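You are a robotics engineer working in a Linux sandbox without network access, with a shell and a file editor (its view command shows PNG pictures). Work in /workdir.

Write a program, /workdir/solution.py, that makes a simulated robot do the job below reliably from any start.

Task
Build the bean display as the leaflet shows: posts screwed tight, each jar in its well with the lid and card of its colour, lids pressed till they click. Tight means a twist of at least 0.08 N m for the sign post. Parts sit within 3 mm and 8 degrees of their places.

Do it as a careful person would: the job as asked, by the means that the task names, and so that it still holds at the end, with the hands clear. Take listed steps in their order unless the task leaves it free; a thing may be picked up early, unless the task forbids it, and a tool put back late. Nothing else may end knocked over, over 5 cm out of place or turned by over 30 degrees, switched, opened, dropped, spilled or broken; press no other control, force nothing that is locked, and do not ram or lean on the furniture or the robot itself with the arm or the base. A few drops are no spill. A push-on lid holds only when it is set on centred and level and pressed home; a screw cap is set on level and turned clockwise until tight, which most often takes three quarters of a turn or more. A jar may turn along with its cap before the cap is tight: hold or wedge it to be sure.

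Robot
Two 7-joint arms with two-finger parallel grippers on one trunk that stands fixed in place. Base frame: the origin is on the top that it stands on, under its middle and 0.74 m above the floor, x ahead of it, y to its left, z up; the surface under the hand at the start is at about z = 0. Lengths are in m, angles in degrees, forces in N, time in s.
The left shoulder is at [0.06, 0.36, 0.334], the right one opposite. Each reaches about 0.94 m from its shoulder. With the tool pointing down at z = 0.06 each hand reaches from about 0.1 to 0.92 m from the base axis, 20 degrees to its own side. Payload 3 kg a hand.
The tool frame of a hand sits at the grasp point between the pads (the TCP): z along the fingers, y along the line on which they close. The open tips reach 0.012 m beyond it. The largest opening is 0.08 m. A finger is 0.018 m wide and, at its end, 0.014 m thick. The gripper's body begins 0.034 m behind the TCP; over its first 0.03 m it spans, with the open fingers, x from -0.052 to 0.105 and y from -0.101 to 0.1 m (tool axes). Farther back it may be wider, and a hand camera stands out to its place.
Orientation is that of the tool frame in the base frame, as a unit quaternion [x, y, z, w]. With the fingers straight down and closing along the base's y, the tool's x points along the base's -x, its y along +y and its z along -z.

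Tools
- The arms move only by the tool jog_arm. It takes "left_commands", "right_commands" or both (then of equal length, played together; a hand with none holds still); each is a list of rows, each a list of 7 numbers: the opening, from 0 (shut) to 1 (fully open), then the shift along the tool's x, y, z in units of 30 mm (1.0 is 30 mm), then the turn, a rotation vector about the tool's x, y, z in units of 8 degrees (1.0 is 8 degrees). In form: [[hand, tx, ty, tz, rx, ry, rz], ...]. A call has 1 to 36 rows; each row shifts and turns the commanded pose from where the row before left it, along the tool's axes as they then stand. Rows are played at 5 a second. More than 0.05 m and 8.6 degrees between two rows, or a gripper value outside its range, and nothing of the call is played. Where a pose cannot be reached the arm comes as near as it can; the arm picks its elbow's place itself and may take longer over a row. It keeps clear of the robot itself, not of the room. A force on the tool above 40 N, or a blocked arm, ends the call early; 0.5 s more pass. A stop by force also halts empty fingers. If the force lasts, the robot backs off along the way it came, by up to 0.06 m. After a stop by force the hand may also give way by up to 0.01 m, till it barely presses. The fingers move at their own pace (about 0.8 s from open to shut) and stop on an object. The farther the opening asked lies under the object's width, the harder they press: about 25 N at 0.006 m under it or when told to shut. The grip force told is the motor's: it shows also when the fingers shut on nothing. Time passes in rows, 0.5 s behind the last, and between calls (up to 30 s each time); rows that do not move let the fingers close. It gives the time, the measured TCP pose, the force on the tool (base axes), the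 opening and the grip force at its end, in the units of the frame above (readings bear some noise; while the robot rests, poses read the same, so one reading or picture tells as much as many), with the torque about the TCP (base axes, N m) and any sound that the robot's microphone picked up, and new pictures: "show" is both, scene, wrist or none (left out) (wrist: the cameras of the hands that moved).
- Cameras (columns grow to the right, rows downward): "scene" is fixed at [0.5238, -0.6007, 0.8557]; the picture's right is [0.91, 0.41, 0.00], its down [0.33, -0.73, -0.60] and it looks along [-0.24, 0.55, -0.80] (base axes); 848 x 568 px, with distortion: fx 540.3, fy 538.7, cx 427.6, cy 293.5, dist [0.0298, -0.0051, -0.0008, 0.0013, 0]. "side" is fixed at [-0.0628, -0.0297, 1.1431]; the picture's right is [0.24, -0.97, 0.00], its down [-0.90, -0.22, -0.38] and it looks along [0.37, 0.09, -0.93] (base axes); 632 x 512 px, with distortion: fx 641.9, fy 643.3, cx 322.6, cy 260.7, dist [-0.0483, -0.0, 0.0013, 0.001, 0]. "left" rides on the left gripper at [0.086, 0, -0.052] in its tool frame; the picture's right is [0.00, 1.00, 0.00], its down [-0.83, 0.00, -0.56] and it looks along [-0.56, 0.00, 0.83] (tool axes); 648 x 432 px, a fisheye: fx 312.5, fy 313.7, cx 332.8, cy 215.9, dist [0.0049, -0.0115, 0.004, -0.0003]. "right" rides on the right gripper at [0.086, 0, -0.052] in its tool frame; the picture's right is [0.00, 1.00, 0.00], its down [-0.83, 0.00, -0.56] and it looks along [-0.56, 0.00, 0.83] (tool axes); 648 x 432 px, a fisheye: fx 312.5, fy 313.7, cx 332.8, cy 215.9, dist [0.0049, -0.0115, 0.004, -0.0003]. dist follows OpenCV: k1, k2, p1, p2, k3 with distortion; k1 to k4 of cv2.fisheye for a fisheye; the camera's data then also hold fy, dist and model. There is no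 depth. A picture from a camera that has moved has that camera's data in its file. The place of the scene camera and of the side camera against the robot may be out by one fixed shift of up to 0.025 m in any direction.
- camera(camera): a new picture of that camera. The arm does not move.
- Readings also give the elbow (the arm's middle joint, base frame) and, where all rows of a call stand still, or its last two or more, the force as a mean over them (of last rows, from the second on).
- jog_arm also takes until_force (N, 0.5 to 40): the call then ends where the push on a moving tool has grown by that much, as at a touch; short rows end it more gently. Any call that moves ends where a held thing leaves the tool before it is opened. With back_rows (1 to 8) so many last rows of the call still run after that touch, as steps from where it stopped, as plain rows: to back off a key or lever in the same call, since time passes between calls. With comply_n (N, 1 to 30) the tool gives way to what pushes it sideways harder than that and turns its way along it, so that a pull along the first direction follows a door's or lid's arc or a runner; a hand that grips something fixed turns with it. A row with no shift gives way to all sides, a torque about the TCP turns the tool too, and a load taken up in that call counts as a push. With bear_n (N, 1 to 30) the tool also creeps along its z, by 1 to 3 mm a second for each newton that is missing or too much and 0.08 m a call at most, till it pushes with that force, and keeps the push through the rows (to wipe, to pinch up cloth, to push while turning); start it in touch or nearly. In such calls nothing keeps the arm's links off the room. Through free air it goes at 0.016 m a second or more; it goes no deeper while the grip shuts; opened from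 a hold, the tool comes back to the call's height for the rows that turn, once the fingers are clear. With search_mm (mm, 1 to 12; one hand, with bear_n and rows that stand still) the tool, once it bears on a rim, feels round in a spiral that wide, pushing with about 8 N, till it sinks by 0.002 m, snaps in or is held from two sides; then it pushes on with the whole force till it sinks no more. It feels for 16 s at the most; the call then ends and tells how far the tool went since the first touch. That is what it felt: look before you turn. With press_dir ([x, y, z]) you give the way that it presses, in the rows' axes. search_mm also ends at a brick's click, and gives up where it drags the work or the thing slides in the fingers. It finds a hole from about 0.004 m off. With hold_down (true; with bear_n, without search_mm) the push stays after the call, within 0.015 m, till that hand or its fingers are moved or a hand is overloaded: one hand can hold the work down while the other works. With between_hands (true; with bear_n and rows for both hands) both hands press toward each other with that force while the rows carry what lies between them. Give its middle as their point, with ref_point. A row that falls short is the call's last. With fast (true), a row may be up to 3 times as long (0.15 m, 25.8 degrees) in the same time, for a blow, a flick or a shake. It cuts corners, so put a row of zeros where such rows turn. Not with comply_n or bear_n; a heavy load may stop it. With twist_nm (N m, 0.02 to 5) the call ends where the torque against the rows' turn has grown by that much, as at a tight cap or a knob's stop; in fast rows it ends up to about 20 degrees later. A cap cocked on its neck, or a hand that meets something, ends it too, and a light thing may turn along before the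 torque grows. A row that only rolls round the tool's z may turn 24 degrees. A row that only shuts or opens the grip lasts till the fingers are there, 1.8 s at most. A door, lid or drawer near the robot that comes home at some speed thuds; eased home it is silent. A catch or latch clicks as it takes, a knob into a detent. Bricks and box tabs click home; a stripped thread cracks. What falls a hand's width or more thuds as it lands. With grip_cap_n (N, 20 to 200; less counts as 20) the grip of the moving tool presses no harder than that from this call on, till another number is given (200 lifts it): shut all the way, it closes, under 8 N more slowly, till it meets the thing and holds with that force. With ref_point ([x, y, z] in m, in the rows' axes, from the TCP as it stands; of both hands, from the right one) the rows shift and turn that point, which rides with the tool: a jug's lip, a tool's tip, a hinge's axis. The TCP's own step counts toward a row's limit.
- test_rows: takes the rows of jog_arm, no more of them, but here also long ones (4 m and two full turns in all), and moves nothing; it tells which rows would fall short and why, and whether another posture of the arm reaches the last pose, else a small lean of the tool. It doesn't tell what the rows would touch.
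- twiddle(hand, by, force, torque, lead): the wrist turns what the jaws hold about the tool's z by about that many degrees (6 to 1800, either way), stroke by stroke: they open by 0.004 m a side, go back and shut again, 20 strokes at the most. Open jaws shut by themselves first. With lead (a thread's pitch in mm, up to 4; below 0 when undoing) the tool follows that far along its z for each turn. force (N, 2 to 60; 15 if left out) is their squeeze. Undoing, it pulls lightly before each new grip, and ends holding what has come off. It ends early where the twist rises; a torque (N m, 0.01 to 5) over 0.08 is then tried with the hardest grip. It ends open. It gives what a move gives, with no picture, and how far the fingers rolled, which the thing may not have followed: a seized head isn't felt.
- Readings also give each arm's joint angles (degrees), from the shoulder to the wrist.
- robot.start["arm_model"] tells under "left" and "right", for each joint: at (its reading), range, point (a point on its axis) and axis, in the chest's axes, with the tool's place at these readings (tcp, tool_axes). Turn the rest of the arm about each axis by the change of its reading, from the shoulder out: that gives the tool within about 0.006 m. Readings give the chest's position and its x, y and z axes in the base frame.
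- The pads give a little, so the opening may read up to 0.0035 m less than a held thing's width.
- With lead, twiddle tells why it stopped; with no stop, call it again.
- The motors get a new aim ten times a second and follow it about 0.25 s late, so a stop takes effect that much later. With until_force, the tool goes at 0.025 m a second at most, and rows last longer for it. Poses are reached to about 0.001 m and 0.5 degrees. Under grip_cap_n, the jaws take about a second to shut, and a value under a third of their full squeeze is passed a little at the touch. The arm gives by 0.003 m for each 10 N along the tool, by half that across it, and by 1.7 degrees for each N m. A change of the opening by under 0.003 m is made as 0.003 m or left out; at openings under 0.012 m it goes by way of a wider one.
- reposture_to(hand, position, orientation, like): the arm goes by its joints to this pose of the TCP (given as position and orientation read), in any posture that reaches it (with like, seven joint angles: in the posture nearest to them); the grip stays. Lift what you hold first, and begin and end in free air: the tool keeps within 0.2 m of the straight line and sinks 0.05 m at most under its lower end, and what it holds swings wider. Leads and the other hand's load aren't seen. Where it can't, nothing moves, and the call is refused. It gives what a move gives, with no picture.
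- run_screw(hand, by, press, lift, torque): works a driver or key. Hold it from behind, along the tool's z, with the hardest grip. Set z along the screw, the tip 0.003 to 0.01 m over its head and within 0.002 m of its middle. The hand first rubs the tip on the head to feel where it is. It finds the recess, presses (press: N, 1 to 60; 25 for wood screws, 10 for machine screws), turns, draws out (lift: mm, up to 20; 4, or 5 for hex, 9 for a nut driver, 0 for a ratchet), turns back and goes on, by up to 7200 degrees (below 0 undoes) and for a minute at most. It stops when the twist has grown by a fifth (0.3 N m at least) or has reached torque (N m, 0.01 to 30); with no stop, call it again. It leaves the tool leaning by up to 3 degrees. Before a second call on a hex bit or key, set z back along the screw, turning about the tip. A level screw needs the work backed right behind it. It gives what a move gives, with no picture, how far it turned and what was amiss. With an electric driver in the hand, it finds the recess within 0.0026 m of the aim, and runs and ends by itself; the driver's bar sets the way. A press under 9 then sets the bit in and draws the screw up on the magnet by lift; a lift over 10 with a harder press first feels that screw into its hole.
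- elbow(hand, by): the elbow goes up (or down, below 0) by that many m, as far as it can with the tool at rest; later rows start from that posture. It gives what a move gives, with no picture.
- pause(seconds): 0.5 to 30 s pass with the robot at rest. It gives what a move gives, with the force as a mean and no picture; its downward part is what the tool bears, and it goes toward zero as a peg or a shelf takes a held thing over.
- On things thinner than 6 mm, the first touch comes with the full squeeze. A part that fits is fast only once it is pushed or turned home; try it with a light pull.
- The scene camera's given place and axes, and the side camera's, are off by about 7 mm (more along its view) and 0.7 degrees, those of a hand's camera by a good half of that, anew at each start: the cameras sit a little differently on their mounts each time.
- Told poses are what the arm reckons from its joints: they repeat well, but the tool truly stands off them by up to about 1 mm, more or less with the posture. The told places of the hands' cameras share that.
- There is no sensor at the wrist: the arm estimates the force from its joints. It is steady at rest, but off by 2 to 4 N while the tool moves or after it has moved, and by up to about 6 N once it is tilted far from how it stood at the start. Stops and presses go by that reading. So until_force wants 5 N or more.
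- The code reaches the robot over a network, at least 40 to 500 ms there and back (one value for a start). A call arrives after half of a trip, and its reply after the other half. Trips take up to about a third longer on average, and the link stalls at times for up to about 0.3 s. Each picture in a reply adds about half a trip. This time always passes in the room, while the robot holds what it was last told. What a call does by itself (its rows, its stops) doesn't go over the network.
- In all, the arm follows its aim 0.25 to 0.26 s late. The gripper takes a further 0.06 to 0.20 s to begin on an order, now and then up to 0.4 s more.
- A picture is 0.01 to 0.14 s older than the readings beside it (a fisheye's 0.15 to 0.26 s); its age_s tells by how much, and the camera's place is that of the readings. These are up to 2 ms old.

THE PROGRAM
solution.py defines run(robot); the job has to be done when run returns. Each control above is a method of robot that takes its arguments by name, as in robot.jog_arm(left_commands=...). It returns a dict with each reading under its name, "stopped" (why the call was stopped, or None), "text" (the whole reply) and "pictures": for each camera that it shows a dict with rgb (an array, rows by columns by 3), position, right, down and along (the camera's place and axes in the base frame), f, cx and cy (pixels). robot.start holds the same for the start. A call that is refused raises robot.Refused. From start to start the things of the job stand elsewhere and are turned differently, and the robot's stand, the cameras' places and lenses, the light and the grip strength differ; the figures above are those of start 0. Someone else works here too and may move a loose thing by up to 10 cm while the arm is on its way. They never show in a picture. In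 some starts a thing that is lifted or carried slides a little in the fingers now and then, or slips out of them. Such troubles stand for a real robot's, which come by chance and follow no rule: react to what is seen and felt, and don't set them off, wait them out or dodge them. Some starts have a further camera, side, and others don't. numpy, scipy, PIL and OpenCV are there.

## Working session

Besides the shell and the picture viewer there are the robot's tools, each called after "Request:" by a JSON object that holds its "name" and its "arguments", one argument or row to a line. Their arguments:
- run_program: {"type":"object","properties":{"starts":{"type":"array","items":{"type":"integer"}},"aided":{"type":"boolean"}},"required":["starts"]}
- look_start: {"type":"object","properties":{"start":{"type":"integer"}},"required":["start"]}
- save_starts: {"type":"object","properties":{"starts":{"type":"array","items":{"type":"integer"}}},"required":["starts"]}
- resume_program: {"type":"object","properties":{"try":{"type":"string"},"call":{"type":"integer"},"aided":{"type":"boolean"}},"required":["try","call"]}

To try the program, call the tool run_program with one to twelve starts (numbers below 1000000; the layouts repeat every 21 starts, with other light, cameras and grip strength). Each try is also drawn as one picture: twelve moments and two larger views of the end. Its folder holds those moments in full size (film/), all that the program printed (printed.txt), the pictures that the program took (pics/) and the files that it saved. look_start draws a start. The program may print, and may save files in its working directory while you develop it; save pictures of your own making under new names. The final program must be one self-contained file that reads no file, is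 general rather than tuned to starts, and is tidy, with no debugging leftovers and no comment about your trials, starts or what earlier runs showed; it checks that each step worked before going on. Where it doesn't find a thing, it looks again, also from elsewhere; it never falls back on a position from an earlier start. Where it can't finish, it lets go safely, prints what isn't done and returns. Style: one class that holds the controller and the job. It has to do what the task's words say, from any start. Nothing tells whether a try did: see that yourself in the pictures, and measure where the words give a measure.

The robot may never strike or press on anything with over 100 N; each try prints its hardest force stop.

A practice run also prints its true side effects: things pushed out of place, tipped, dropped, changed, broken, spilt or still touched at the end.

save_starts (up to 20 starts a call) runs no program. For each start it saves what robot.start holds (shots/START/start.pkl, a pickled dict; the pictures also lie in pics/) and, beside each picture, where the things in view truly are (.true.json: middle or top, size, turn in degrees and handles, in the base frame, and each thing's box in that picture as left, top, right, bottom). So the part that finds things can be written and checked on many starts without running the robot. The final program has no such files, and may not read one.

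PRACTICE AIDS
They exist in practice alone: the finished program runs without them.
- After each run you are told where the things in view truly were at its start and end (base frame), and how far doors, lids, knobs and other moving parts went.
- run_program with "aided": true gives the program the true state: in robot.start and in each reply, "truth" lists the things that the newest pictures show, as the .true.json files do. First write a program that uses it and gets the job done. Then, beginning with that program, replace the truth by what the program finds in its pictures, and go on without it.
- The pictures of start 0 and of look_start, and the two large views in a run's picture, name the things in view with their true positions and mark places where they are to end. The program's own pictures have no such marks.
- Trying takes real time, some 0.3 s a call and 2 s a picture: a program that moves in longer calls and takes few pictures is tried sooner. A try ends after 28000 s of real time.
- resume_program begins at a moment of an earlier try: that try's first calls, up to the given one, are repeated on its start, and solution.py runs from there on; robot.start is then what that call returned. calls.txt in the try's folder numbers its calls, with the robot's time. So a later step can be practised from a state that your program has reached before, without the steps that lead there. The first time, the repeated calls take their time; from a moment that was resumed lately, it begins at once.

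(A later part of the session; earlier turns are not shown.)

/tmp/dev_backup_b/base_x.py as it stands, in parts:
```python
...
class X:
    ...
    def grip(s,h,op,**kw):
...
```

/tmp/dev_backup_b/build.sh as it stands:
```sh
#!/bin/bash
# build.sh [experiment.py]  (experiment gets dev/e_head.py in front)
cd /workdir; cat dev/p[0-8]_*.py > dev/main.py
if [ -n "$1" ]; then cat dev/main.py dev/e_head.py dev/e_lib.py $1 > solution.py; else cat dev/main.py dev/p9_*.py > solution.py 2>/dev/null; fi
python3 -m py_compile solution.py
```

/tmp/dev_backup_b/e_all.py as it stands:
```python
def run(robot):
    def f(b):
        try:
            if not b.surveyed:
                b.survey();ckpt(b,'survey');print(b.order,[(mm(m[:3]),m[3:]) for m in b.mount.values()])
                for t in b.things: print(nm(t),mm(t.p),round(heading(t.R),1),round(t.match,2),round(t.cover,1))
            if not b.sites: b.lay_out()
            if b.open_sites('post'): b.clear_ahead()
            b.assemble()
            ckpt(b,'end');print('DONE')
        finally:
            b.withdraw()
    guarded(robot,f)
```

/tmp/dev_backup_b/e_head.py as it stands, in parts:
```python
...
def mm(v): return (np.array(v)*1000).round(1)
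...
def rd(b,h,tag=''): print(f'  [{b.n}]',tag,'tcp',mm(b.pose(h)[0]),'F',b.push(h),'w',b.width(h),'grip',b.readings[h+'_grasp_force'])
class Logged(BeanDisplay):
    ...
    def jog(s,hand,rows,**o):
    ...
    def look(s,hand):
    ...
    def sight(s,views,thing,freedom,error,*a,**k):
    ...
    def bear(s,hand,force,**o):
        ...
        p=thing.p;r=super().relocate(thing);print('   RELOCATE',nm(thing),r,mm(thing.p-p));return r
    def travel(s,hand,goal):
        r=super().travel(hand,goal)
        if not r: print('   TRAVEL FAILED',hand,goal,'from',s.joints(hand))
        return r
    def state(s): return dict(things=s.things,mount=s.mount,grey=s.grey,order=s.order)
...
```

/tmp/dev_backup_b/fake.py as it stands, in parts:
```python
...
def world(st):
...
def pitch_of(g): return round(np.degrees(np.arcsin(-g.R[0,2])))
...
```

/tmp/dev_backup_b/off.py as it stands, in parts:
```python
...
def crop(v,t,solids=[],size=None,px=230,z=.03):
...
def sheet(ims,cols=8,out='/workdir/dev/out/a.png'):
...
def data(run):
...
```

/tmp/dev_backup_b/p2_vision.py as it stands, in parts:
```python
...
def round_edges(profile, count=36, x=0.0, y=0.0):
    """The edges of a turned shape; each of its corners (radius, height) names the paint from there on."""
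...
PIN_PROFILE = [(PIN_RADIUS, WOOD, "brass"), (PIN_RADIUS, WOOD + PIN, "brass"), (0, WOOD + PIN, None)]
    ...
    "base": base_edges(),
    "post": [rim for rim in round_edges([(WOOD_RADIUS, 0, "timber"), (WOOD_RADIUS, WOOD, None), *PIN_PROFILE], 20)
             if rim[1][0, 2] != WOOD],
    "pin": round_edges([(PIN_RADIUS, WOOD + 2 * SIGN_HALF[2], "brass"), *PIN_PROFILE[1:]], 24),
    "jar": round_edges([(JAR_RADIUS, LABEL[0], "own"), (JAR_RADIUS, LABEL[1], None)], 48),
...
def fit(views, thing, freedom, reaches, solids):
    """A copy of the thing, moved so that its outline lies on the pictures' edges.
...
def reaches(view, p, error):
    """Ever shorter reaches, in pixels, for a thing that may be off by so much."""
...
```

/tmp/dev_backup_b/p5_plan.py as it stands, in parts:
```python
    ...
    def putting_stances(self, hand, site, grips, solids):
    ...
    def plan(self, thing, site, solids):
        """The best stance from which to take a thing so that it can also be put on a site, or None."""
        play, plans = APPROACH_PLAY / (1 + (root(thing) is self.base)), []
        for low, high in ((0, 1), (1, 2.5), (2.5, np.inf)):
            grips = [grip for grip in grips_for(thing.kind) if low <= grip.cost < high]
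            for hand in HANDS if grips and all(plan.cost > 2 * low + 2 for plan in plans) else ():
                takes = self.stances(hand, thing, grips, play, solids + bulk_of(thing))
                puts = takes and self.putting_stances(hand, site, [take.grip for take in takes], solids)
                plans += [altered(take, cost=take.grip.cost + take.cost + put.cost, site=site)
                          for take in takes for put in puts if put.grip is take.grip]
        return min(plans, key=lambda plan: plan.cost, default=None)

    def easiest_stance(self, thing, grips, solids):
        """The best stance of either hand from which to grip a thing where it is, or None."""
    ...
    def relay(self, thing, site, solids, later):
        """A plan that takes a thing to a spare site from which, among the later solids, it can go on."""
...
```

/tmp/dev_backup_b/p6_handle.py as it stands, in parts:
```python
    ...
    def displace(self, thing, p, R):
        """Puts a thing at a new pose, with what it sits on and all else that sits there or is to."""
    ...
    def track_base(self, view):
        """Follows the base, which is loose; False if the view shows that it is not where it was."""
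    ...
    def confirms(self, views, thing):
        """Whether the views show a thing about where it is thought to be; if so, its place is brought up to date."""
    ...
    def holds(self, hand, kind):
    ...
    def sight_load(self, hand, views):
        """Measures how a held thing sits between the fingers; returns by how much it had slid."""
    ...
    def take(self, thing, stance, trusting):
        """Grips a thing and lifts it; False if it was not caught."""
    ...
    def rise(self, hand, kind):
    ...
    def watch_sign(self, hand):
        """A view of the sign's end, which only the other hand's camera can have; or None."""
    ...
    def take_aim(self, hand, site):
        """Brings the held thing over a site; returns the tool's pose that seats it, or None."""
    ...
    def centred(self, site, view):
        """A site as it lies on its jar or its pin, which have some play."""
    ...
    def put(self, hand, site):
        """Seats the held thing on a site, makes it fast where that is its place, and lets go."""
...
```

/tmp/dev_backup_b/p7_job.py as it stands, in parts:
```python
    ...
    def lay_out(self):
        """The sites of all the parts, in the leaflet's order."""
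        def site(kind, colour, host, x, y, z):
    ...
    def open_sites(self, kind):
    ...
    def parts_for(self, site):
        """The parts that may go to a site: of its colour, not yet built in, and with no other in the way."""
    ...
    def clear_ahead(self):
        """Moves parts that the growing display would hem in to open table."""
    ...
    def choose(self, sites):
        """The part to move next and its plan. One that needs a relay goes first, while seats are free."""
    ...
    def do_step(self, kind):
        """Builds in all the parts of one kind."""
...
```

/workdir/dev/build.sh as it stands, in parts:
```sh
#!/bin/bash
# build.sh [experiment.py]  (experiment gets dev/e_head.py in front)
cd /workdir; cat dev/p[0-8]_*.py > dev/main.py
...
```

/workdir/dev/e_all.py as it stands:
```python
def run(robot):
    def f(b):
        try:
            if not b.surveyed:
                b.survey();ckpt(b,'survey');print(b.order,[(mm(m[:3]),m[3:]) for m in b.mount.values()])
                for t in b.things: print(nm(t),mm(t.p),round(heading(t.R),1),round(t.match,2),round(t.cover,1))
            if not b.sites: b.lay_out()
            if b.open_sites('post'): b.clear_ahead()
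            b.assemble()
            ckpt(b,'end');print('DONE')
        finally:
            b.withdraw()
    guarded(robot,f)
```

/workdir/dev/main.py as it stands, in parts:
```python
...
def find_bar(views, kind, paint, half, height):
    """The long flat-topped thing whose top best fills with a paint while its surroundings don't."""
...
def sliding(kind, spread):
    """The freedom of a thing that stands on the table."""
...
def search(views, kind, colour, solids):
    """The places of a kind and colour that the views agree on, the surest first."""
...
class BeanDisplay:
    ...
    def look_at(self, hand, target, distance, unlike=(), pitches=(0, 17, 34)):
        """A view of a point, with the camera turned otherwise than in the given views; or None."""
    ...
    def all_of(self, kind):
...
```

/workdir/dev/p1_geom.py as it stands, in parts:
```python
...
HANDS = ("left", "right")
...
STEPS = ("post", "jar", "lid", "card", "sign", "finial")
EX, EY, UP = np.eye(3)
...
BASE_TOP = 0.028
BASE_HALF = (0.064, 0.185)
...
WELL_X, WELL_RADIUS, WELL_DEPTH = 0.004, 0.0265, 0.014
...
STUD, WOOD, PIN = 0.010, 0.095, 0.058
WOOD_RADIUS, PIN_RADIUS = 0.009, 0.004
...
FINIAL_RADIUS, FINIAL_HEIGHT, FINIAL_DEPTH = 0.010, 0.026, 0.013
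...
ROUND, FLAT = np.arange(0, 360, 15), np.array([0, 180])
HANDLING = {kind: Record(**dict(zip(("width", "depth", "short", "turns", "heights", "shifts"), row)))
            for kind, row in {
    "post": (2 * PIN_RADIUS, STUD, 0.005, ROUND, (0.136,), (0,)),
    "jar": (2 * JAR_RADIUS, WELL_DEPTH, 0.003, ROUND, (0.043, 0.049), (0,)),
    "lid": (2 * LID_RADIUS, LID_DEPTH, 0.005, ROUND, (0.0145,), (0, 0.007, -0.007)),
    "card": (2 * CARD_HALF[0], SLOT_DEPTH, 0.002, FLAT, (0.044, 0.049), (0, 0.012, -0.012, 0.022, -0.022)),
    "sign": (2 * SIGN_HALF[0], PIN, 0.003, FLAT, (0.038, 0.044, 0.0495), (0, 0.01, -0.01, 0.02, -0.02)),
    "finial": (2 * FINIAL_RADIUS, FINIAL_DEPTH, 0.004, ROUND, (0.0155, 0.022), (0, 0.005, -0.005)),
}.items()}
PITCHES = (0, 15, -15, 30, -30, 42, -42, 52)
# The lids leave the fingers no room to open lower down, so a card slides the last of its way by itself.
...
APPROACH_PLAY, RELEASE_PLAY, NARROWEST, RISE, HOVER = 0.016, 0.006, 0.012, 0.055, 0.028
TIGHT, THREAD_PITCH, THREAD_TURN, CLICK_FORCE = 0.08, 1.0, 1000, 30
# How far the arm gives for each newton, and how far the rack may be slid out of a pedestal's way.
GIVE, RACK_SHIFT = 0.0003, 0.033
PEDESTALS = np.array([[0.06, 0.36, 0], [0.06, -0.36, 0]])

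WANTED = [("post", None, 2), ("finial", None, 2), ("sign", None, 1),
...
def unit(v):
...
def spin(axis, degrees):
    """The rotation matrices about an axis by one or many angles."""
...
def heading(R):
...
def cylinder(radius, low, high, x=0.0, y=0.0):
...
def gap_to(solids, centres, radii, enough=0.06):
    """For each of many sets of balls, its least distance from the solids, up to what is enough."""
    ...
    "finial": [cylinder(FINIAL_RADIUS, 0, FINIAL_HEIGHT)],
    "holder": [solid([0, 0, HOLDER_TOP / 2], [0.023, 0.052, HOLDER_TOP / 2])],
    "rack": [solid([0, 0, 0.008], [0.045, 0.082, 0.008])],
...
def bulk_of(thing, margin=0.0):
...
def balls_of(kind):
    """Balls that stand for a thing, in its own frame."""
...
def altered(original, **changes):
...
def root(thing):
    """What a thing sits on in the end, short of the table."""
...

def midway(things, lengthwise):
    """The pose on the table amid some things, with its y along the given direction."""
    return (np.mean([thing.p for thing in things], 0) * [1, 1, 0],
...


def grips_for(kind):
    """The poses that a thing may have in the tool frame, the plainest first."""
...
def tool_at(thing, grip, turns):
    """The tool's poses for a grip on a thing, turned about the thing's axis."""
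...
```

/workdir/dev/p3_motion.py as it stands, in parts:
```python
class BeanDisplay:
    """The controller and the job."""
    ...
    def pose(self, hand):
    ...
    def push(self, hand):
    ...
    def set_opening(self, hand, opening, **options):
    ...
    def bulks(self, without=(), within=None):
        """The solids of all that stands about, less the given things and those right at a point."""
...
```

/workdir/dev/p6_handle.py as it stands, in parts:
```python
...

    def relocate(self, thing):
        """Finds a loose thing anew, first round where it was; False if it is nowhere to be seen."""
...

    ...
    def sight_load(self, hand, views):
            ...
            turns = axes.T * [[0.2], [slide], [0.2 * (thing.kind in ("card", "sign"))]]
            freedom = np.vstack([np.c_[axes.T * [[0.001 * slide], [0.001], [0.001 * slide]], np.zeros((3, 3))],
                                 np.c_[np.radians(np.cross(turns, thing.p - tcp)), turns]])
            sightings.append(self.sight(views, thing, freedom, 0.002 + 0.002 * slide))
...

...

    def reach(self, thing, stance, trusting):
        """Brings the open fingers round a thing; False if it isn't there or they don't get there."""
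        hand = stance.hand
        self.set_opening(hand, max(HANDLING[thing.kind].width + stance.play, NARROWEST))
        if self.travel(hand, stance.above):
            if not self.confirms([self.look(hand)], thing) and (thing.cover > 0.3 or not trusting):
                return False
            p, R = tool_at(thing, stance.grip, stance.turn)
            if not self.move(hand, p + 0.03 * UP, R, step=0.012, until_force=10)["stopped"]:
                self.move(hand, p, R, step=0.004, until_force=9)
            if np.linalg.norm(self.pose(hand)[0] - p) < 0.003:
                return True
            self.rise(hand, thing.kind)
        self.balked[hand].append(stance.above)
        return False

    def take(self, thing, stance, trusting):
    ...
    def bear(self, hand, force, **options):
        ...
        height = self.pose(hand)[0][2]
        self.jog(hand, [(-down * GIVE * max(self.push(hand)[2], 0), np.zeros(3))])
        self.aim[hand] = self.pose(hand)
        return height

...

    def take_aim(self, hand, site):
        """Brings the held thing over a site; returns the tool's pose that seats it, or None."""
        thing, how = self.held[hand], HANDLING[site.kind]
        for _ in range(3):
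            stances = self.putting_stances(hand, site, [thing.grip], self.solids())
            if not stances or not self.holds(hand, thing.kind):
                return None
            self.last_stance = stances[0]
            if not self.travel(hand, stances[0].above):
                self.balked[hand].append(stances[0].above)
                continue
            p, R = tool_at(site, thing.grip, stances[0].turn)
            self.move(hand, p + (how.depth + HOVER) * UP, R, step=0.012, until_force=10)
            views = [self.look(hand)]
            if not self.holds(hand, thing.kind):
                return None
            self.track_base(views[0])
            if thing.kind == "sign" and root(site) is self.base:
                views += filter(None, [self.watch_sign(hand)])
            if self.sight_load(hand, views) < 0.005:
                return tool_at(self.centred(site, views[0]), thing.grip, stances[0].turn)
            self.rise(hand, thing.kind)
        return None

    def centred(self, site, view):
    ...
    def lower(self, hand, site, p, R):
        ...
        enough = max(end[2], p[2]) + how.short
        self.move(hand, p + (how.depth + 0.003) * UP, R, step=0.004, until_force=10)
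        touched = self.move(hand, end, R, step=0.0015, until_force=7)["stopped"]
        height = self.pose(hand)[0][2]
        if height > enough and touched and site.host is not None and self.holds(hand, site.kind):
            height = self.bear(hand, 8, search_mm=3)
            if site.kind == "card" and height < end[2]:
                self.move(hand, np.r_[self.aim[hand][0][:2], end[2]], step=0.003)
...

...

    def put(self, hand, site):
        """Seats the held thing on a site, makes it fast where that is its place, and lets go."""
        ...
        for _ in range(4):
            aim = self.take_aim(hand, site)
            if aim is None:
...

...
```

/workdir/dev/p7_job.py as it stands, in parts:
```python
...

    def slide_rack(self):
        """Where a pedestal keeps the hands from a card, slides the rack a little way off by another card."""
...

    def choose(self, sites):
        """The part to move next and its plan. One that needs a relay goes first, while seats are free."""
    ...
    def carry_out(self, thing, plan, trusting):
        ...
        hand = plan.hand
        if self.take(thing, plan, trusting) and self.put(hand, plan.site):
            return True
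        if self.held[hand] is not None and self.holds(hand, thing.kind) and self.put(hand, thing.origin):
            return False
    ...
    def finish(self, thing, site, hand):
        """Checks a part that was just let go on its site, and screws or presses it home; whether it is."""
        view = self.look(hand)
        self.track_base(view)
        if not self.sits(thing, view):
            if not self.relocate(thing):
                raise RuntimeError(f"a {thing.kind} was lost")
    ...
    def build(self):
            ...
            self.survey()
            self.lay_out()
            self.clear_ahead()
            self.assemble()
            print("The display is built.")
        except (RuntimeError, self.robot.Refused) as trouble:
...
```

```bash
cd /workdir/dev; python3 - <<'E'
s=open('p2_vision.py').read()
old='''    "post": [rim for rim in round_edges([(WOOD_RADIUS, 0, "timber"), (WOOD_RADIUS, WOOD, None), *PIN_PROFILE], 20)
             if rim[1][0, 2] != WOOD],
'''
new='''    "post": [rim for rim in round_edges([(WOOD_RADIUS, 0, "timber"), (WOOD_RADIUS, WOOD, None)], 20)
             if rim[1][0, 2] != WOOD] + round_edges(PIN_PROFILE, 32),
'''
assert old in s; s=s.replace(old,new); open('p2_vision.py','w').write(s)
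E
./build.sh dev/e_all.py; cat > t.py <<'E'
from fake import *
ims=[]
for run in ('025_start21','025_start23','025_start14','025_start22'):
    D,V=data(run);prev=None
    for i,(s,v) in enumerate(zip(D['shots'],V)):
        h=s['cam'];k=s['held'][h]
        if k is None or v.things[k].kind!='post': continue
        t=v.things[k];rd=s['read'];tcp,axes=np.array(rd[h+'_position']),Rotation.from_quat(rd[h+'_orientation']).as_matrix()
        t.p,t.R=tcp+axes@[0,0,.1357],axes@grips_for('post')[0].R
        out=''
        for slide in (1,6):
            turns = axes.T * [[0.2], [slide], [0]]
            freedom = np.vstack([np.c_[axes.T * [[0.001 * slide**.5], [0.001], [0.001 * slide]], np.zeros((3, 3))],np.c_[np.radians(np.cross(turns, t.p - tcp)), turns]])
            seen=fit([v],t,freedom,reaches(v,t.p,.002+.002*slide),[])
            out+=f' | m{seen.match:.2f} bottom {((seen.p-tcp)@axes*1000).round(1)} pin {((seen.p+seen.R@[0,0,.136]-tcp)@axes*1000).round(1)}'
            if slide==1: ims.append(crop(v,seen,size=.075,px=400,z=.085))
        print(run[4:],i,out)
sheet(ims[:12],4)
E
python3 t.py
```

```text
start21 20  | m0.98 bottom [ -1.8   0.7 136. ] pin [-1.9  0.7 -0. ] | m0.95 bottom [ -1.7   0.7 136.7] pin [-3.1  0.7  0.7]
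start21 23  | m0.89 bottom [ -1.9   0.7 136. ] pin [-1.6  0.7  0. ] | m0.91 bottom [ -1.3   0.7 136.6] pin [-2.7  0.7  0.6]
start23 20  | m0.79 bottom [ -1.9   0.3 136.2] pin [-0.2  0.3  0.2] | m0.82 bottom [ -0.9   0.3 136.8] pin [-1.2  0.3  0.8]
start23 21  | m0.85 bottom [ -0.6   0.6 136.2] pin [-0.1  0.2  0.2] | m0.87 bottom [  0.7   0.6 136.9] pin [-1.5  0.2  0.9]
start23 22  | m0.90 bottom [ -1.3   0.7 135.5] pin [-0.8  0.6 -0.5] | m0.90 bottom [ -1.3   0.7 135.7] pin [-1.1  0.6 -0.3]
start23 25  | m0.79 bottom [ -4.1  -0.2 135.6] pin [-1.3 -0.3 -0.3] | m0.89 bottom [ -2.4  -0.2 137. ] pin [-3.8 -0.2  1. ]
start23 26  | m0.75 bottom [ -3.2   0.3 135.5] pin [-2.   0.1 -0.4] | m0.81 bottom [ -3.1   0.1 138. ] pin [-5.2  0.1  2. ]
start23 27  | m0.86 bottom [ -4.3   0.9 135.4] pin [-2.4  0.7 -0.6] | m0.86 bottom [ -4.3   0.9 136. ] pin [-3.4  0.6 -0. ]
start23 28  | m0.67 bottom [ -6.1   0.4 135.1] pin [-1.5  0.3 -0.8] | m0.83 bottom [ -7.9   0.4 135. ] pin [-2.7  0.3 -0.9]
start14 20  | m0.81 bottom [ -1.1   0.3 135.8] pin [-0.6  0.5 -0.2] | m0.82 bottom [ -1.1   0.3 137.2] pin [-2.1  0.5  1.2]
start14 23  | m0.93 bottom [ -2.7   0.5 135. ] pin [-1.9  0.7 -1. ] | m0.94 bottom [ -3.2   0.5 136.7] pin [-3.8  0.6  0.7]
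start14 24  | m0.93 bottom [ -3.9   0.5 134.5] pin [-2.3  0.9 -1.5] | m0.94 bottom [ -4.3   0.4 135.8] pin [-3.7  0.8 -0.2]
start22 20  | m0.67 bottom [ -2.3   0.3 136. ] pin [-1.5  0.4  0. ] | m0.74 bottom [ -2.1   0.3 137.6] pin [-3.6  0.4  1.6]
start22 23  | m0.80 bottom [ -2.2   0.5 135.4] pin [-1.9  0.5 -0.6] | m0.89 bottom [ -2.8   0.6 137.7] pin [-4.6  0.5  1.7]
```

View /workdir/dev/out/a.png

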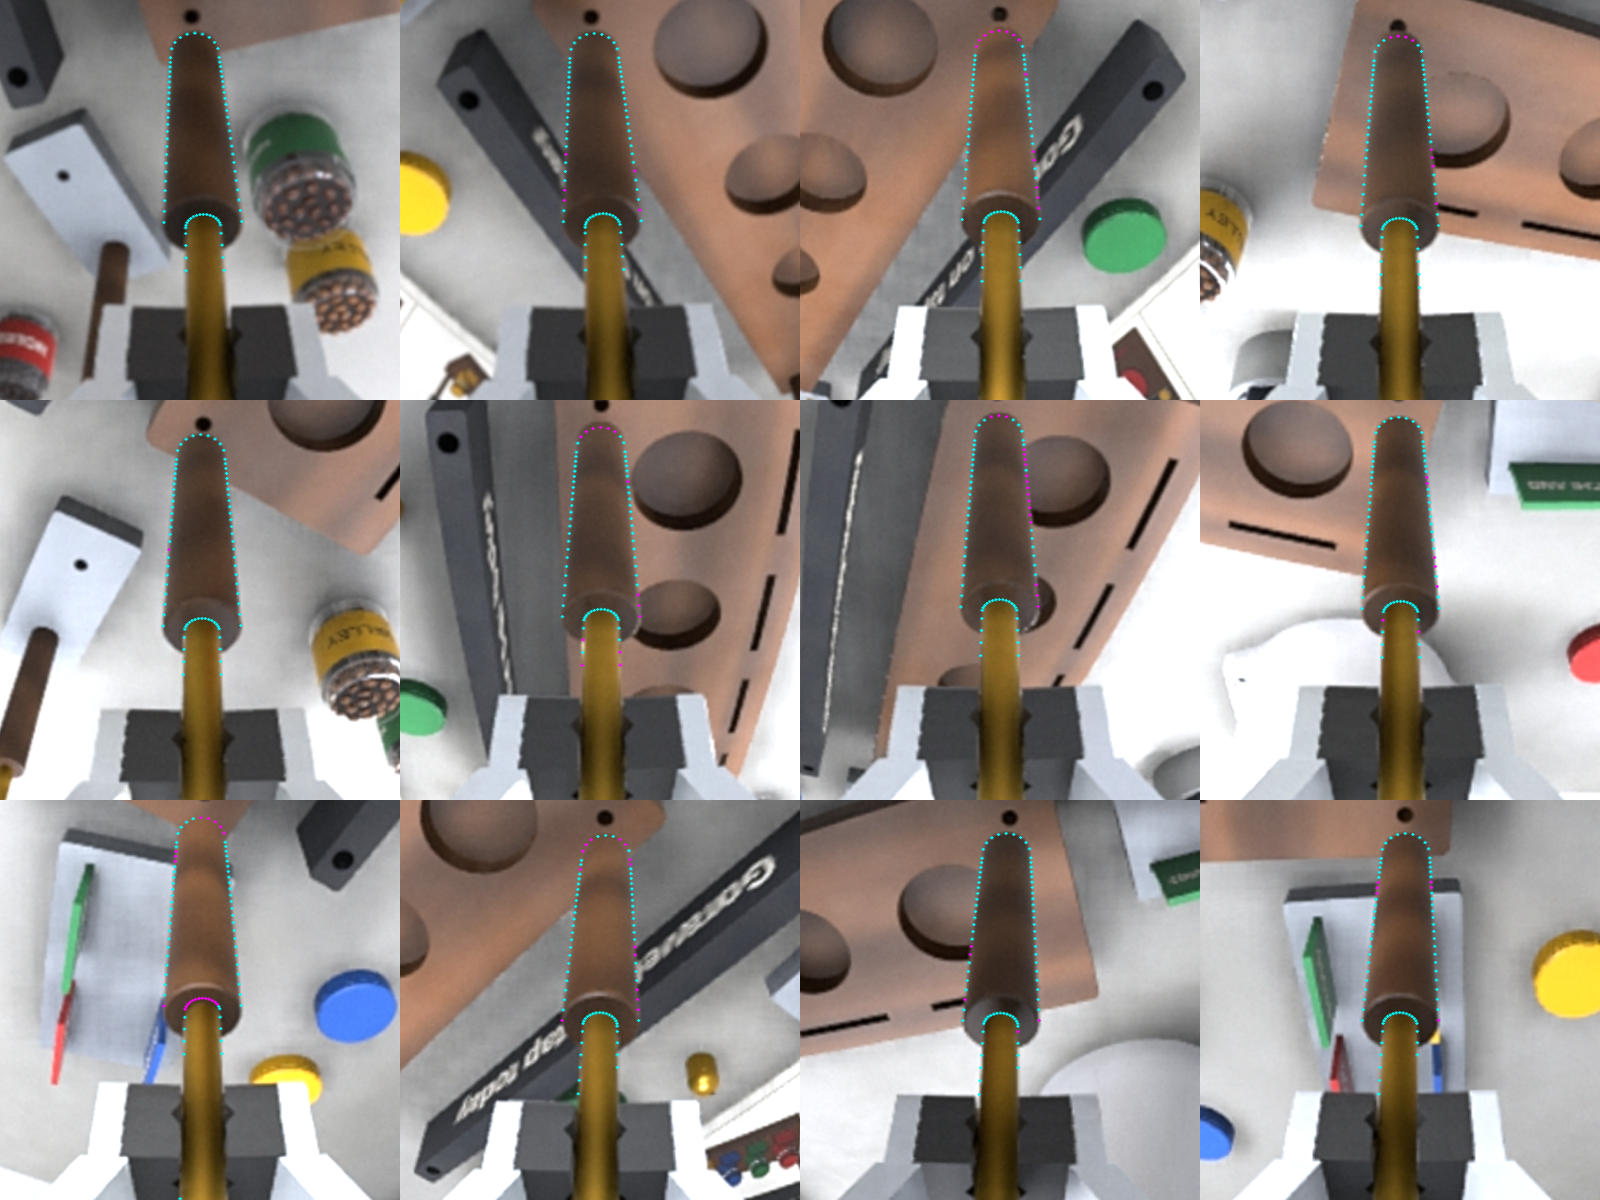

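```bash
cd /workdir/dev; cat > t.py <<'E'
from fake import *
import re
for run in ('025_start21','025_start23','025_start14','025_start22'):
    D,V=data(run);L=open(f'/workdir/runs/{run}/log.txt').read().split('\n')
    for i,(s,v) in enumerate(zip(D['shots'],V)):
        h=s['cam'];k=s['held'][h]
        if k is None or v.things[k].kind!='post': continue
        t=v.things[k];rd=s['read'];tcp,axes=np.array(rd[h+'_position']),Rotation.from_quat(rd[h+'_orientation']).as_matrix()
        j=[n for n,l in enumerate(L) if f'#{i} sight_load' in l]
        ms=[float(re.search(r' m([\d.]+)',L[n])[1]) for n in j];n=j[int(ms[1]>ms[0]+.1)]
        d=np.array(re.search(r' d\[([^\]]*)\]',L[n])[1].split(),float)/1000
        low=next(l for l in L[n:] if ' lower ' in l)
        off=np.array(re.search(r'off \[([^\]]*)\]',low)[1].split(),float)
        print(run[4:],i,'prior',(t.grip.p*1000).round(1),'used',((t.p+d-tcp)@axes*1000).round(1),low.split('lower')[1][:6],'aim err',(off@axes).round(1), 'j',np.round(rd[h+'_joint angles']))
E
python3 t.py; grep -h 'track_base' ../runs/025_*/log.txt | awk '{print $4,$5}' | sort | head -8
```

```text
start21 20 prior [ -0.1   0.  135.3] used [ -1.5   0.7 135.9]  True  aim err [-0.1  0.4 -2.7] j [ 64.  18.   3. 114.  -2.  47.  -7.]
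start21 23 prior [  0.  -0. 136.] used [ -1.1   0.7 135.8]  True  aim err [ 0.2 -0.2 -3. ] j [ 44. -27.  -1. 167.  -1.  39. -16.]
start23 20 prior [  0.6   0.  135.7] used [ -2.4   0.2 136. ]  False aim err [-0.9  3.5 -9. ] j [ 55.  -7.   2. 148.   0.  39.  -4.]
start23 21 prior [ -2.4   0.2 136. ] used [ -2.6   0.7 136.1]  False aim err [ 3.  -0.1 -8.5] j [  60.   -7.   -3.  148.   -2.   38. -107.]
start23 22 prior [ -2.7   0.7 136.1] used [ -1.4   0.7 135.7]  True  aim err [-0.3 -0.3 -2.2] j [  59.   -7.   -3.  149.   -1.   37. -183.]
start23 25 prior [ -0.4  -0.  135.6] used [ -3.1  -0.3 139.2]  False aim err [ 3.4  0.1 -5.1] j [  44.   49.   40.   76.  -32.   67. -184.]
start23 26 prior [ -3.1  -0.3 139.2] used [ -3.6   0.  140.1]  False aim err [ 3.   1.  -5.3] j [  47.   53.   39.   67.  -32.   74. -170.]
start23 27 prior [ -3.7   0.1 140.1] used [ -5.4   1.  139.3]  False aim err [ 2.8  0.5 -5.3] j [ 42.  49.  41.  75. -30.  67. -81.]
start23 28 prior [ -5.4   0.9 139.3] used [ -6.1   0.6 138.4]  True  aim err [-0.1 -0.4  0.6] j [ 44.  44.  37.  81. -28.  62.  26.]
start14 20 prior [ -0.3   0.  135.5] used [ -1.    0.4 135.7]  True  aim err [-0.4  1.  -3.4] j [ 54.  -7.   2. 148.   0.  38.  12.]
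start14 23 prior [ -0.9   0.  135.7] used [ -3.    0.6 136. ]  False aim err [ 3.3 -0.8 -9.2] j [  43.   48.   40.   76.  -32.   67. -109.]
start14 24 prior [ -3.    0.5 136. ] used [ -4.6   0.4 136.2]  True  aim err [ 0.   1.  -1.9] j [ 44.  48.  38.  76. -30.  66.  -5.]
start22 20 prior [ -0.4  -0.  135.3] used [ -1.4   0.3 136.2]  True  aim err [ 0.3  0.1 -2.2] j [ 51. -14.   2. 156.   1.  38.  -7.]
start22 23 prior [  0.3  -0.  135.4] used [ -2.2   0.5 136.1]  True  aim err [ 1.1 -0.7 -2.4] j [  67.   32.    4.   93.   -2.   55. -139.]
m0.00 c0.00
m0.00 c0.00
m0.00 c0.00
m0.00 c0.00
m0.40 c0.10
m0.47 c0.13
m0.49 c0.09
m0.50 c0.21
```

```bash
cd /workdir/dev; python3 - <<'E'
def sub(f,old,new):
    s=open(f).read(); assert s.count(old)==1,(f,old,s.count(old)); open(f,'w').write(s.replace(old,new))
# ---- geometry
sub('p1_geom.py','''# How far the arm gives for each newton, and how far the rack may be slid out of a pedestal's way.
GIVE, RACK_SHIFT = 0.0003, 0.033
PEDESTALS = np.array([[0.06, 0.36, 0], [0.06, -0.36, 0]])
''','''# Where a post's stud feels for its hole, along the tool's x and y.
PECKS = [0.0006 * np.sqrt(k) * np.array([1.4 * np.cos(2.4 * k), 0.7 * np.sin(2.4 * k), 0]) for k in range(18)]
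# How far the arm gives for each newton, and how far the rack or the base may be slid out of the robot's way.
GIVE, SHIFT = 0.0003, 0.032
PEDESTALS = np.array([[0.06, 0.36, 0], [0.06, -0.36, 0]])
''')
sub('p1_geom.py','''    "finial": (2 * FINIAL_RADIUS, FINIAL_DEPTH, 0.004, ROUND, (0.0155, 0.022), (0, 0.005, -0.005)),
''','''    "finial": (2 * FINIAL_RADIUS, FINIAL_DEPTH, 0.004, ROUND, (0.0155, 0.022), (0, 0.005, -0.005)),
    "well": (0.016, WELL_DEPTH, 0.002, ROUND, (0.018,), (0,)),
''')
sub('p1_geom.py','''    "holder": [solid''','''    "well": [cylinder(WELL_RADIUS, 0, WELL_DEPTH)],
    "holder": [solid''')
sub('p1_geom.py','''def midway(things, lengthwise):''','''def off_robot(point):
    """The level direction away from the nearest of the robot's mast and pedestals."""
    return unit(min([point * [1, 1, 0], *((point - PEDESTALS) * [1, 1, 0])], key=np.linalg.norm))


def midway(things, lengthwise):''')
# ---- planning
sub('p5_plan.py','''plans += [altered(take, cost=take.grip.cost + take.cost + put.cost, site=site)''','''plans += [altered(take, cost=take.grip.cost + take.cost + put.cost, site=site, put=put)''')
# ---- handling
sub('p6_handle.py','''    def relocate(self, thing):''','''    def refind_base(self):
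        """Finds the base anew, with all that stands on it, after it was moved."""
        p, R, views = self.base.p, self.base.R, []
        for hand in 2 * [hand for hand in HANDS if self.held[hand] is None]:
            view = self.look_at(hand, p + BASE_TOP * UP, 0.34, views)
            if view:
                views.append(view)
                rough = find_bar(views, "base", "wood", BASE_HALF, BASE_TOP)
                self.displace(self.base, rough.p, rough.R)
                seen = self.sight(views, self.base, sliding("base", 0.008), 0.014)
                if seen.match > 0.6 and seen.cover > 0.35:
                    return self.displace(self.base, seen.p, seen.R)
                self.displace(self.base, p, R)
        raise RuntimeError("the base was lost")

    def relocate(self, thing):''')
sub('p6_handle.py','''axes.T * [[0.001 * slide], [0.001], [0.001 * slide]], np.zeros((3, 3))],
                                 np.c_[np.radians(np.cross(turns, thing.p - tcp)), turns]])''','''0.001 * np.vstack([axes.T, slide * UP]), np.zeros((4, 3))],
                                 np.c_[np.radians(np.cross(turns, thing.p - tcp)), turns]])''')
sub('p6_handle.py','''        self.jog(hand, [(-down * GIVE * max(self.push(hand)[2], 0), np.zeros(3))])
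        self.aim[hand] = self.pose(hand)
''','''        for _ in range(2):
            self.jog(hand, [(-down * GIVE * max(self.push(hand)[2], 0), np.zeros(3))])
            self.aim[hand] = self.pose(hand)
''')
sub('p6_handle.py','''    def take_aim(self, hand, site):
        """Brings the held thing over a site; returns the tool's pose that seats it, or None."""
        thing, how = self.held[hand], HANDLING[site.kind]
        for _ in range(3):
            stances = self.putting_stances(hand, site, [thing.grip], self.solids())
            if not stances or not self.holds(hand, thing.kind):
                return None
            self.last_stance = stances[0]
            if not self.travel(hand, stances[0].above):
                self.balked[hand].append(stances[0].above)
                continue
            p, R = tool_at(site, thing.grip, stances[0].turn)
            self.move(hand, p + (how.depth + HOVER) * UP, R, step=0.012, until_force=10)
            views = [self.look(hand)]
            if not self.holds(hand, thing.kind):
                return None
            self.track_base(views[0])
            if thing.kind == "sign" and root(site) is self.base:
                views += filter(None, [self.watch_sign(hand)])
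            if self.sight_load(hand, views) < 0.005:
                return tool_at(self.centred(site, views[0]), thing.grip, stances[0].turn)
            self.rise(hand, thing.kind)
        return None
''','''    def take_aim(self, hand, site, planned):
        """Brings the held thing over a site; returns the tool's pose that seats it, or None."""
        thing, how = self.held[hand], HANDLING[site.kind]
        for _ in range(4):
            if not self.holds(hand, thing.kind):
                return None
            stance = self.last_stance = [*self.putting_stances(hand, site, [thing.grip], self.solids()), planned][0]
            if not self.travel(hand, stance.above):
                self.balked[hand].append(stance.above)
                continue
            p, R = tool_at(site, thing.grip, stance.turn)
            self.move(hand, p + (how.depth + HOVER) * UP, R, step=0.012, until_force=10)
            views = [self.look(hand)]
            if not self.holds(hand, thing.kind):
                return None
            if not self.track_base(views[0]):
                self.rise(hand, thing.kind)
                self.refind_base()
                continue
            if thing.kind == "sign" and root(site) is self.base:
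                views += filter(None, [self.watch_sign(hand)])
            if self.sight_load(hand, views) < 0.005:
                return tool_at(self.centred(site, views[0]), thing.grip, stance.turn)
            self.rise(hand, thing.kind)
        return None
''')
sub('p6_handle.py','''        self.move(hand, p + (how.depth + 0.003) * UP, R, step=0.004, until_force=10)
        touched = self.move(hand, end, R, step=0.0015, until_force=7)["stopped"]
        height = self.pose(hand)[0][2]
        if height > enough and touched and site.host is not None and self.holds(hand, site.kind):
            height = self.bear(hand, 8, search_mm=3)
''','''        for peck in PECKS if site.kind == "post" else PECKS[:1]:
            aside = R @ peck * [1, 1, 0]
            self.move(hand, p + aside + (how.depth + 0.003) * UP, R, step=0.004, until_force=12)
            touched = self.move(hand, end + aside, R, step=0.0015, until_force=7)["stopped"]
            height = self.pose(hand)[0][2]
            if height < enough or not touched or not self.holds(hand, site.kind):
                break
        if height > enough and touched and site.kind != "post" and site.host and self.holds(hand, site.kind):
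            height = self.bear(hand, 8, search_mm=3)
''')
sub('p6_handle.py','''    def put(self, hand, site):''','''    def put(self, hand, site, planned):''')
sub('p6_handle.py','''aim = self.take_aim(hand, site)''','''aim = self.take_aim(hand, site, planned)''')
# ---- job
s=open('p7_job.py').read()
a=s.index('    def slide_rack(self):');b=s.index('    def choose(self, sites):')
s=s[:a]+'''    def drag(self, hand, host, point):
        """Slides the rack or the base, which the fingers have hold of, so that a point gets clear of the robot."""
        shifts, balls = SHIFT * spin(UP, [0, 30, -30, 55, -55]) @ off_robot(point), balls_of(host.kind)
        others = self.bulks([thing for thing in self.things if root(thing) is host])
        room = gap_to(others, (host.p + shifts)[:, None] + balls[:, :3] @ host.R.T, balls[:, 3])
        start = self.pose(hand)[0]
        self.move(hand, self.aim[hand][0] + shifts[np.argmax(np.minimum(room, 0.008))], step=0.004, until_force=14)
        self.displace(host, host.p + (self.pose(hand)[0] - start) * [1, 1, 0], host.R)

    def slide_base(self):
        """Where the robot itself keeps the hands from a card's slot, slides the empty base off by its well."""
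        for jar, lid, card in zip(*map(self.open_sites, ("jar", "lid", "card"))):
            nearer = [altered(site, p=site.p - 0.003 * off_robot(card.p)) for site in (jar, lid, card)]
            solids = self.solids(self.things) + bulk_of(nearer[0]) + bulk_of(nearer[1])
            if any(self.putting_stances(hand, nearer[2], grips, solids)
                   for grips in (grips_for("card")[:8], grips_for("card")[8:]) for hand in HANDS):
                continue
            well = altered(jar, kind="well")
            stances = [stance for hand in HANDS
                       for stance in self.stances(hand, well, grips_for("well")[:1], 0, self.solids([self.base]))]
            for stance in sorted(stances, key=lambda stance: stance.cost):
                if self.travel(stance.hand, stance.above):
                    self.set_opening(stance.hand, HANDLING["well"].width)
                    if self.track_base(self.look(stance.hand)) and self.descend(altered(jar, kind="well"), stance):
                        self.drag(stance.hand, self.base, card.p)
                        self.rise(stance.hand, "well")
                    return self.refind_base()

    def slide_rack(self):
        """Where the robot itself keeps the hands from a card, slides the rack off by another card."""
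        pairs = [(card, site) for site in self.open_sites("card") for card in self.parts_for(site)]
        stuck = [card for card, site in pairs if not (
            self.plan(card, site, self.solids([card])) or self.relay(card, site, *2 * [self.solids([card])]))]
        handles = [(card, self.easiest_stance(card, grips_for("card"), self.solids([card])))
                   for card, _ in pairs if stuck and card.host is stuck[0].host]
        for card, stance in sorted((pair for pair in handles if pair[1]), key=lambda pair: pair[1].cost):
            if self.reach(card, stance, False):
                hand, opening = stance.hand, self.opening[stance.hand]
                self.set_opening(hand, 0, rows=2)
                self.drag(hand, card.host, stuck[0].p)
                self.set_opening(hand, opening, rows=2)
                self.rise(hand, "card")
                return

'''+s[b:]
open('p7_job.py','w').write(s)
sub('p6_handle.py','''    def reach(self, thing, stance, trusting):
        """Brings the open fingers round a thing; False if it isn't there or they don't get there."""
        hand = stance.hand
        self.set_opening(hand, max(HANDLING[thing.kind].width + stance.play, NARROWEST))
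        if self.travel(hand, stance.above):
            if not self.confirms([self.look(hand)], thing) and (thing.cover > 0.3 or not trusting):
                return False
            p, R = tool_at(thing, stance.grip, stance.turn)
            if not self.move(hand, p + 0.03 * UP, R, step=0.012, until_force=10)["stopped"]:
                self.move(hand, p, R, step=0.004, until_force=9)
            if np.linalg.norm(self.pose(hand)[0] - p) < 0.003:
                return True
            self.rise(hand, thing.kind)
        self.balked[hand].append(stance.above)
        return False
''','''    def descend(self, thing, stance):
        """Goes down from above a thing to its grip; back up, and False, if something is in the way."""
        hand, (p, R) = stance.hand, tool_at(thing, stance.grip, stance.turn)
        if not self.move(hand, p + 0.03 * UP, R, step=0.012, until_force=10)["stopped"]:
            self.move(hand, p, R, step=0.004, until_force=9)
        arrived = np.linalg.norm(self.pose(hand)[0] - p) < 0.003
        if not arrived:
            self.rise(hand, thing.kind)
        return arrived

    def reach(self, thing, stance, trusting):
        """Brings the open fingers round a thing; False if it isn't there or they don't get there."""
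        hand = stance.hand
        self.set_opening(hand, max(HANDLING[thing.kind].width + stance.play, NARROWEST))
        if self.travel(hand, stance.above):
            if not self.confirms([self.look(hand)], thing) and (thing.cover > 0.3 or not trusting):
                return False
            if self.descend(thing, stance):
                return True
        self.balked[hand].append(stance.above)
        return False
''')
sub('p7_job.py','self.put(hand, plan.site):','self.put(hand, plan.site, plan.put):')
sub('p7_job.py','self.put(hand, thing.origin):','self.put(hand, thing.origin, plan):')
sub('p7_job.py','''        view = self.look(hand)
        self.track_base(view)
''','''        view = self.look(hand)
        if not self.track_base(view):
            self.refind_base()
''')
sub('p7_job.py','''            self.lay_out()
            self.clear_ahead()
''','''            self.lay_out()
            self.slide_base()
            self.clear_ahead()
''')
sub('e_all.py',"if b.open_sites('post'): b.clear_ahead()","if b.open_sites('post'): b.slide_base();b.clear_ahead()")
sub('e_head.py','''    def travel(s,hand,goal):''','''    def drag(s,hand,host,point):
        p=host.p;super().drag(hand,host,point);print(f'   [{s.n}] DRAG',host.kind,mm(host.p-p),s.push(hand))
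    def refind_base(s):
        p,h=s.base.p,heading(s.base.R);super().refind_base();print('   REFIND BASE',mm(s.base.p-p),heading(s.base.R)-h)
    def travel(s,hand,goal):''')
E
./build.sh dev/e_all.py; cat > plantest.py <<'E'
from fake import *
for st in sys.argv[1:]:
    if "_" in st: b=state(st,"survey");b.sites=[]
    else: b,T=world(int(st))
    t0=time.time();out=[];b.lay_out()
    def carry_out(t,pl,tr):
        final=any(pl.site is s for s in b.sites)
        if not final or pl.cost>11 or t.kind=='post' and pitch_of(pl.grip): out.append(f"{t.kind[:2]}:{pl.hand[0]}{-pitch_of(pl.grip)} c{pl.cost:.0f}"+('' if final else f' RELAY{(t.p*1000).round()[:2]}->{(pl.site.p*1000).round()[:2]}'))
        t.p,t.R,t.host,t.parked=pl.site.p,pl.site.R,pl.site.host,not final;return True
    P={h:b.pose(h) for h in HANDS}
    def move(h,p,R=None,**k): P[h]=b.aim[h]=(p,P[h][1])
    def drag(h,host,point):
        p=host.p;pose=b.pose;b.pose=lambda h:P[h];b.aim[h]=P[h];BeanDisplay.drag(b,h,host,point);b.pose=pose;out.append(f'SLIDE {host.kind} {((host.p-p)*1000).round()[:2]}')
    b.carry_out=carry_out;b.move=move;b.drag=drag
    for n in 'finish reach travel set_opening track_base look descend rise refind_base'.split(): setattr(b,n,lambda *a,**k:True)
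    b.slide_base();b.clear_ahead();out.append(f'({time.time()-t0:.0f}s)')
    for k in STEPS:
        if k=='card': b.slide_rack()
        try: b.do_step(k)
        except RuntimeError as e: out.append('FAIL '+k+str([(t.p*1000).round()[:2] for t in b.all_of(k) if root(t) is not b.base]))
    print(st,b.base.p[:2],round(time.time()-t0),'s',' | '.join(out),flush=True)
E
(OMP_NUM_THREADS=1 timeout 570 python3 plantest.py 3 4 6 9 17 025_start23 > /tmp/pt1.txt 2>&1 &  OMP_NUM_THREADS=1 timeout 570 python3 plantest.py 20 025_start14 7 11 15 > /tmp/pt2.txt 2>&1; wait); cat /tmp/pt1.txt /tmp/pt2.txt
```

```text
3 [ 0.2  -0.12] 54 s (5s) | po:l15 c4 | li:r52 c14 | SLIDE rack [ 27. -17.] | FAIL card[array([ 316., -516.])]
4 [ 0.26 -0.17] 53 s (2s) | ca:r42 c12
6 [ 0.26 -0.17] 37 s (2s) | ca:r42 c12
9 [ 0.2  -0.02] 50 s (3s) | ca:l0 c7 RELAY[ 275. -312.]->[158. 106.]
17 [ 0.26 -0.02] 48 s (2s)
025_start23 [ 0.26 -0.17] 48 s (3s) | ca:r42 c12
20 [0.26 0.03] 36 s (2s)
025_start14 [ 0.26 -0.17] 55 s (2s) | ca:r42 c12
7 [ 0.26 -0.17] 40 s (5s) | ca:r42 c12
11 [0.26 0.13] 87 s fi:r-15 c4 RELAY[151. 226.]->[ 460. -190.] | (6s) | po:l15 c5
15 [0.26 0.13] 58 s (2s) | po:r-15 c4
```

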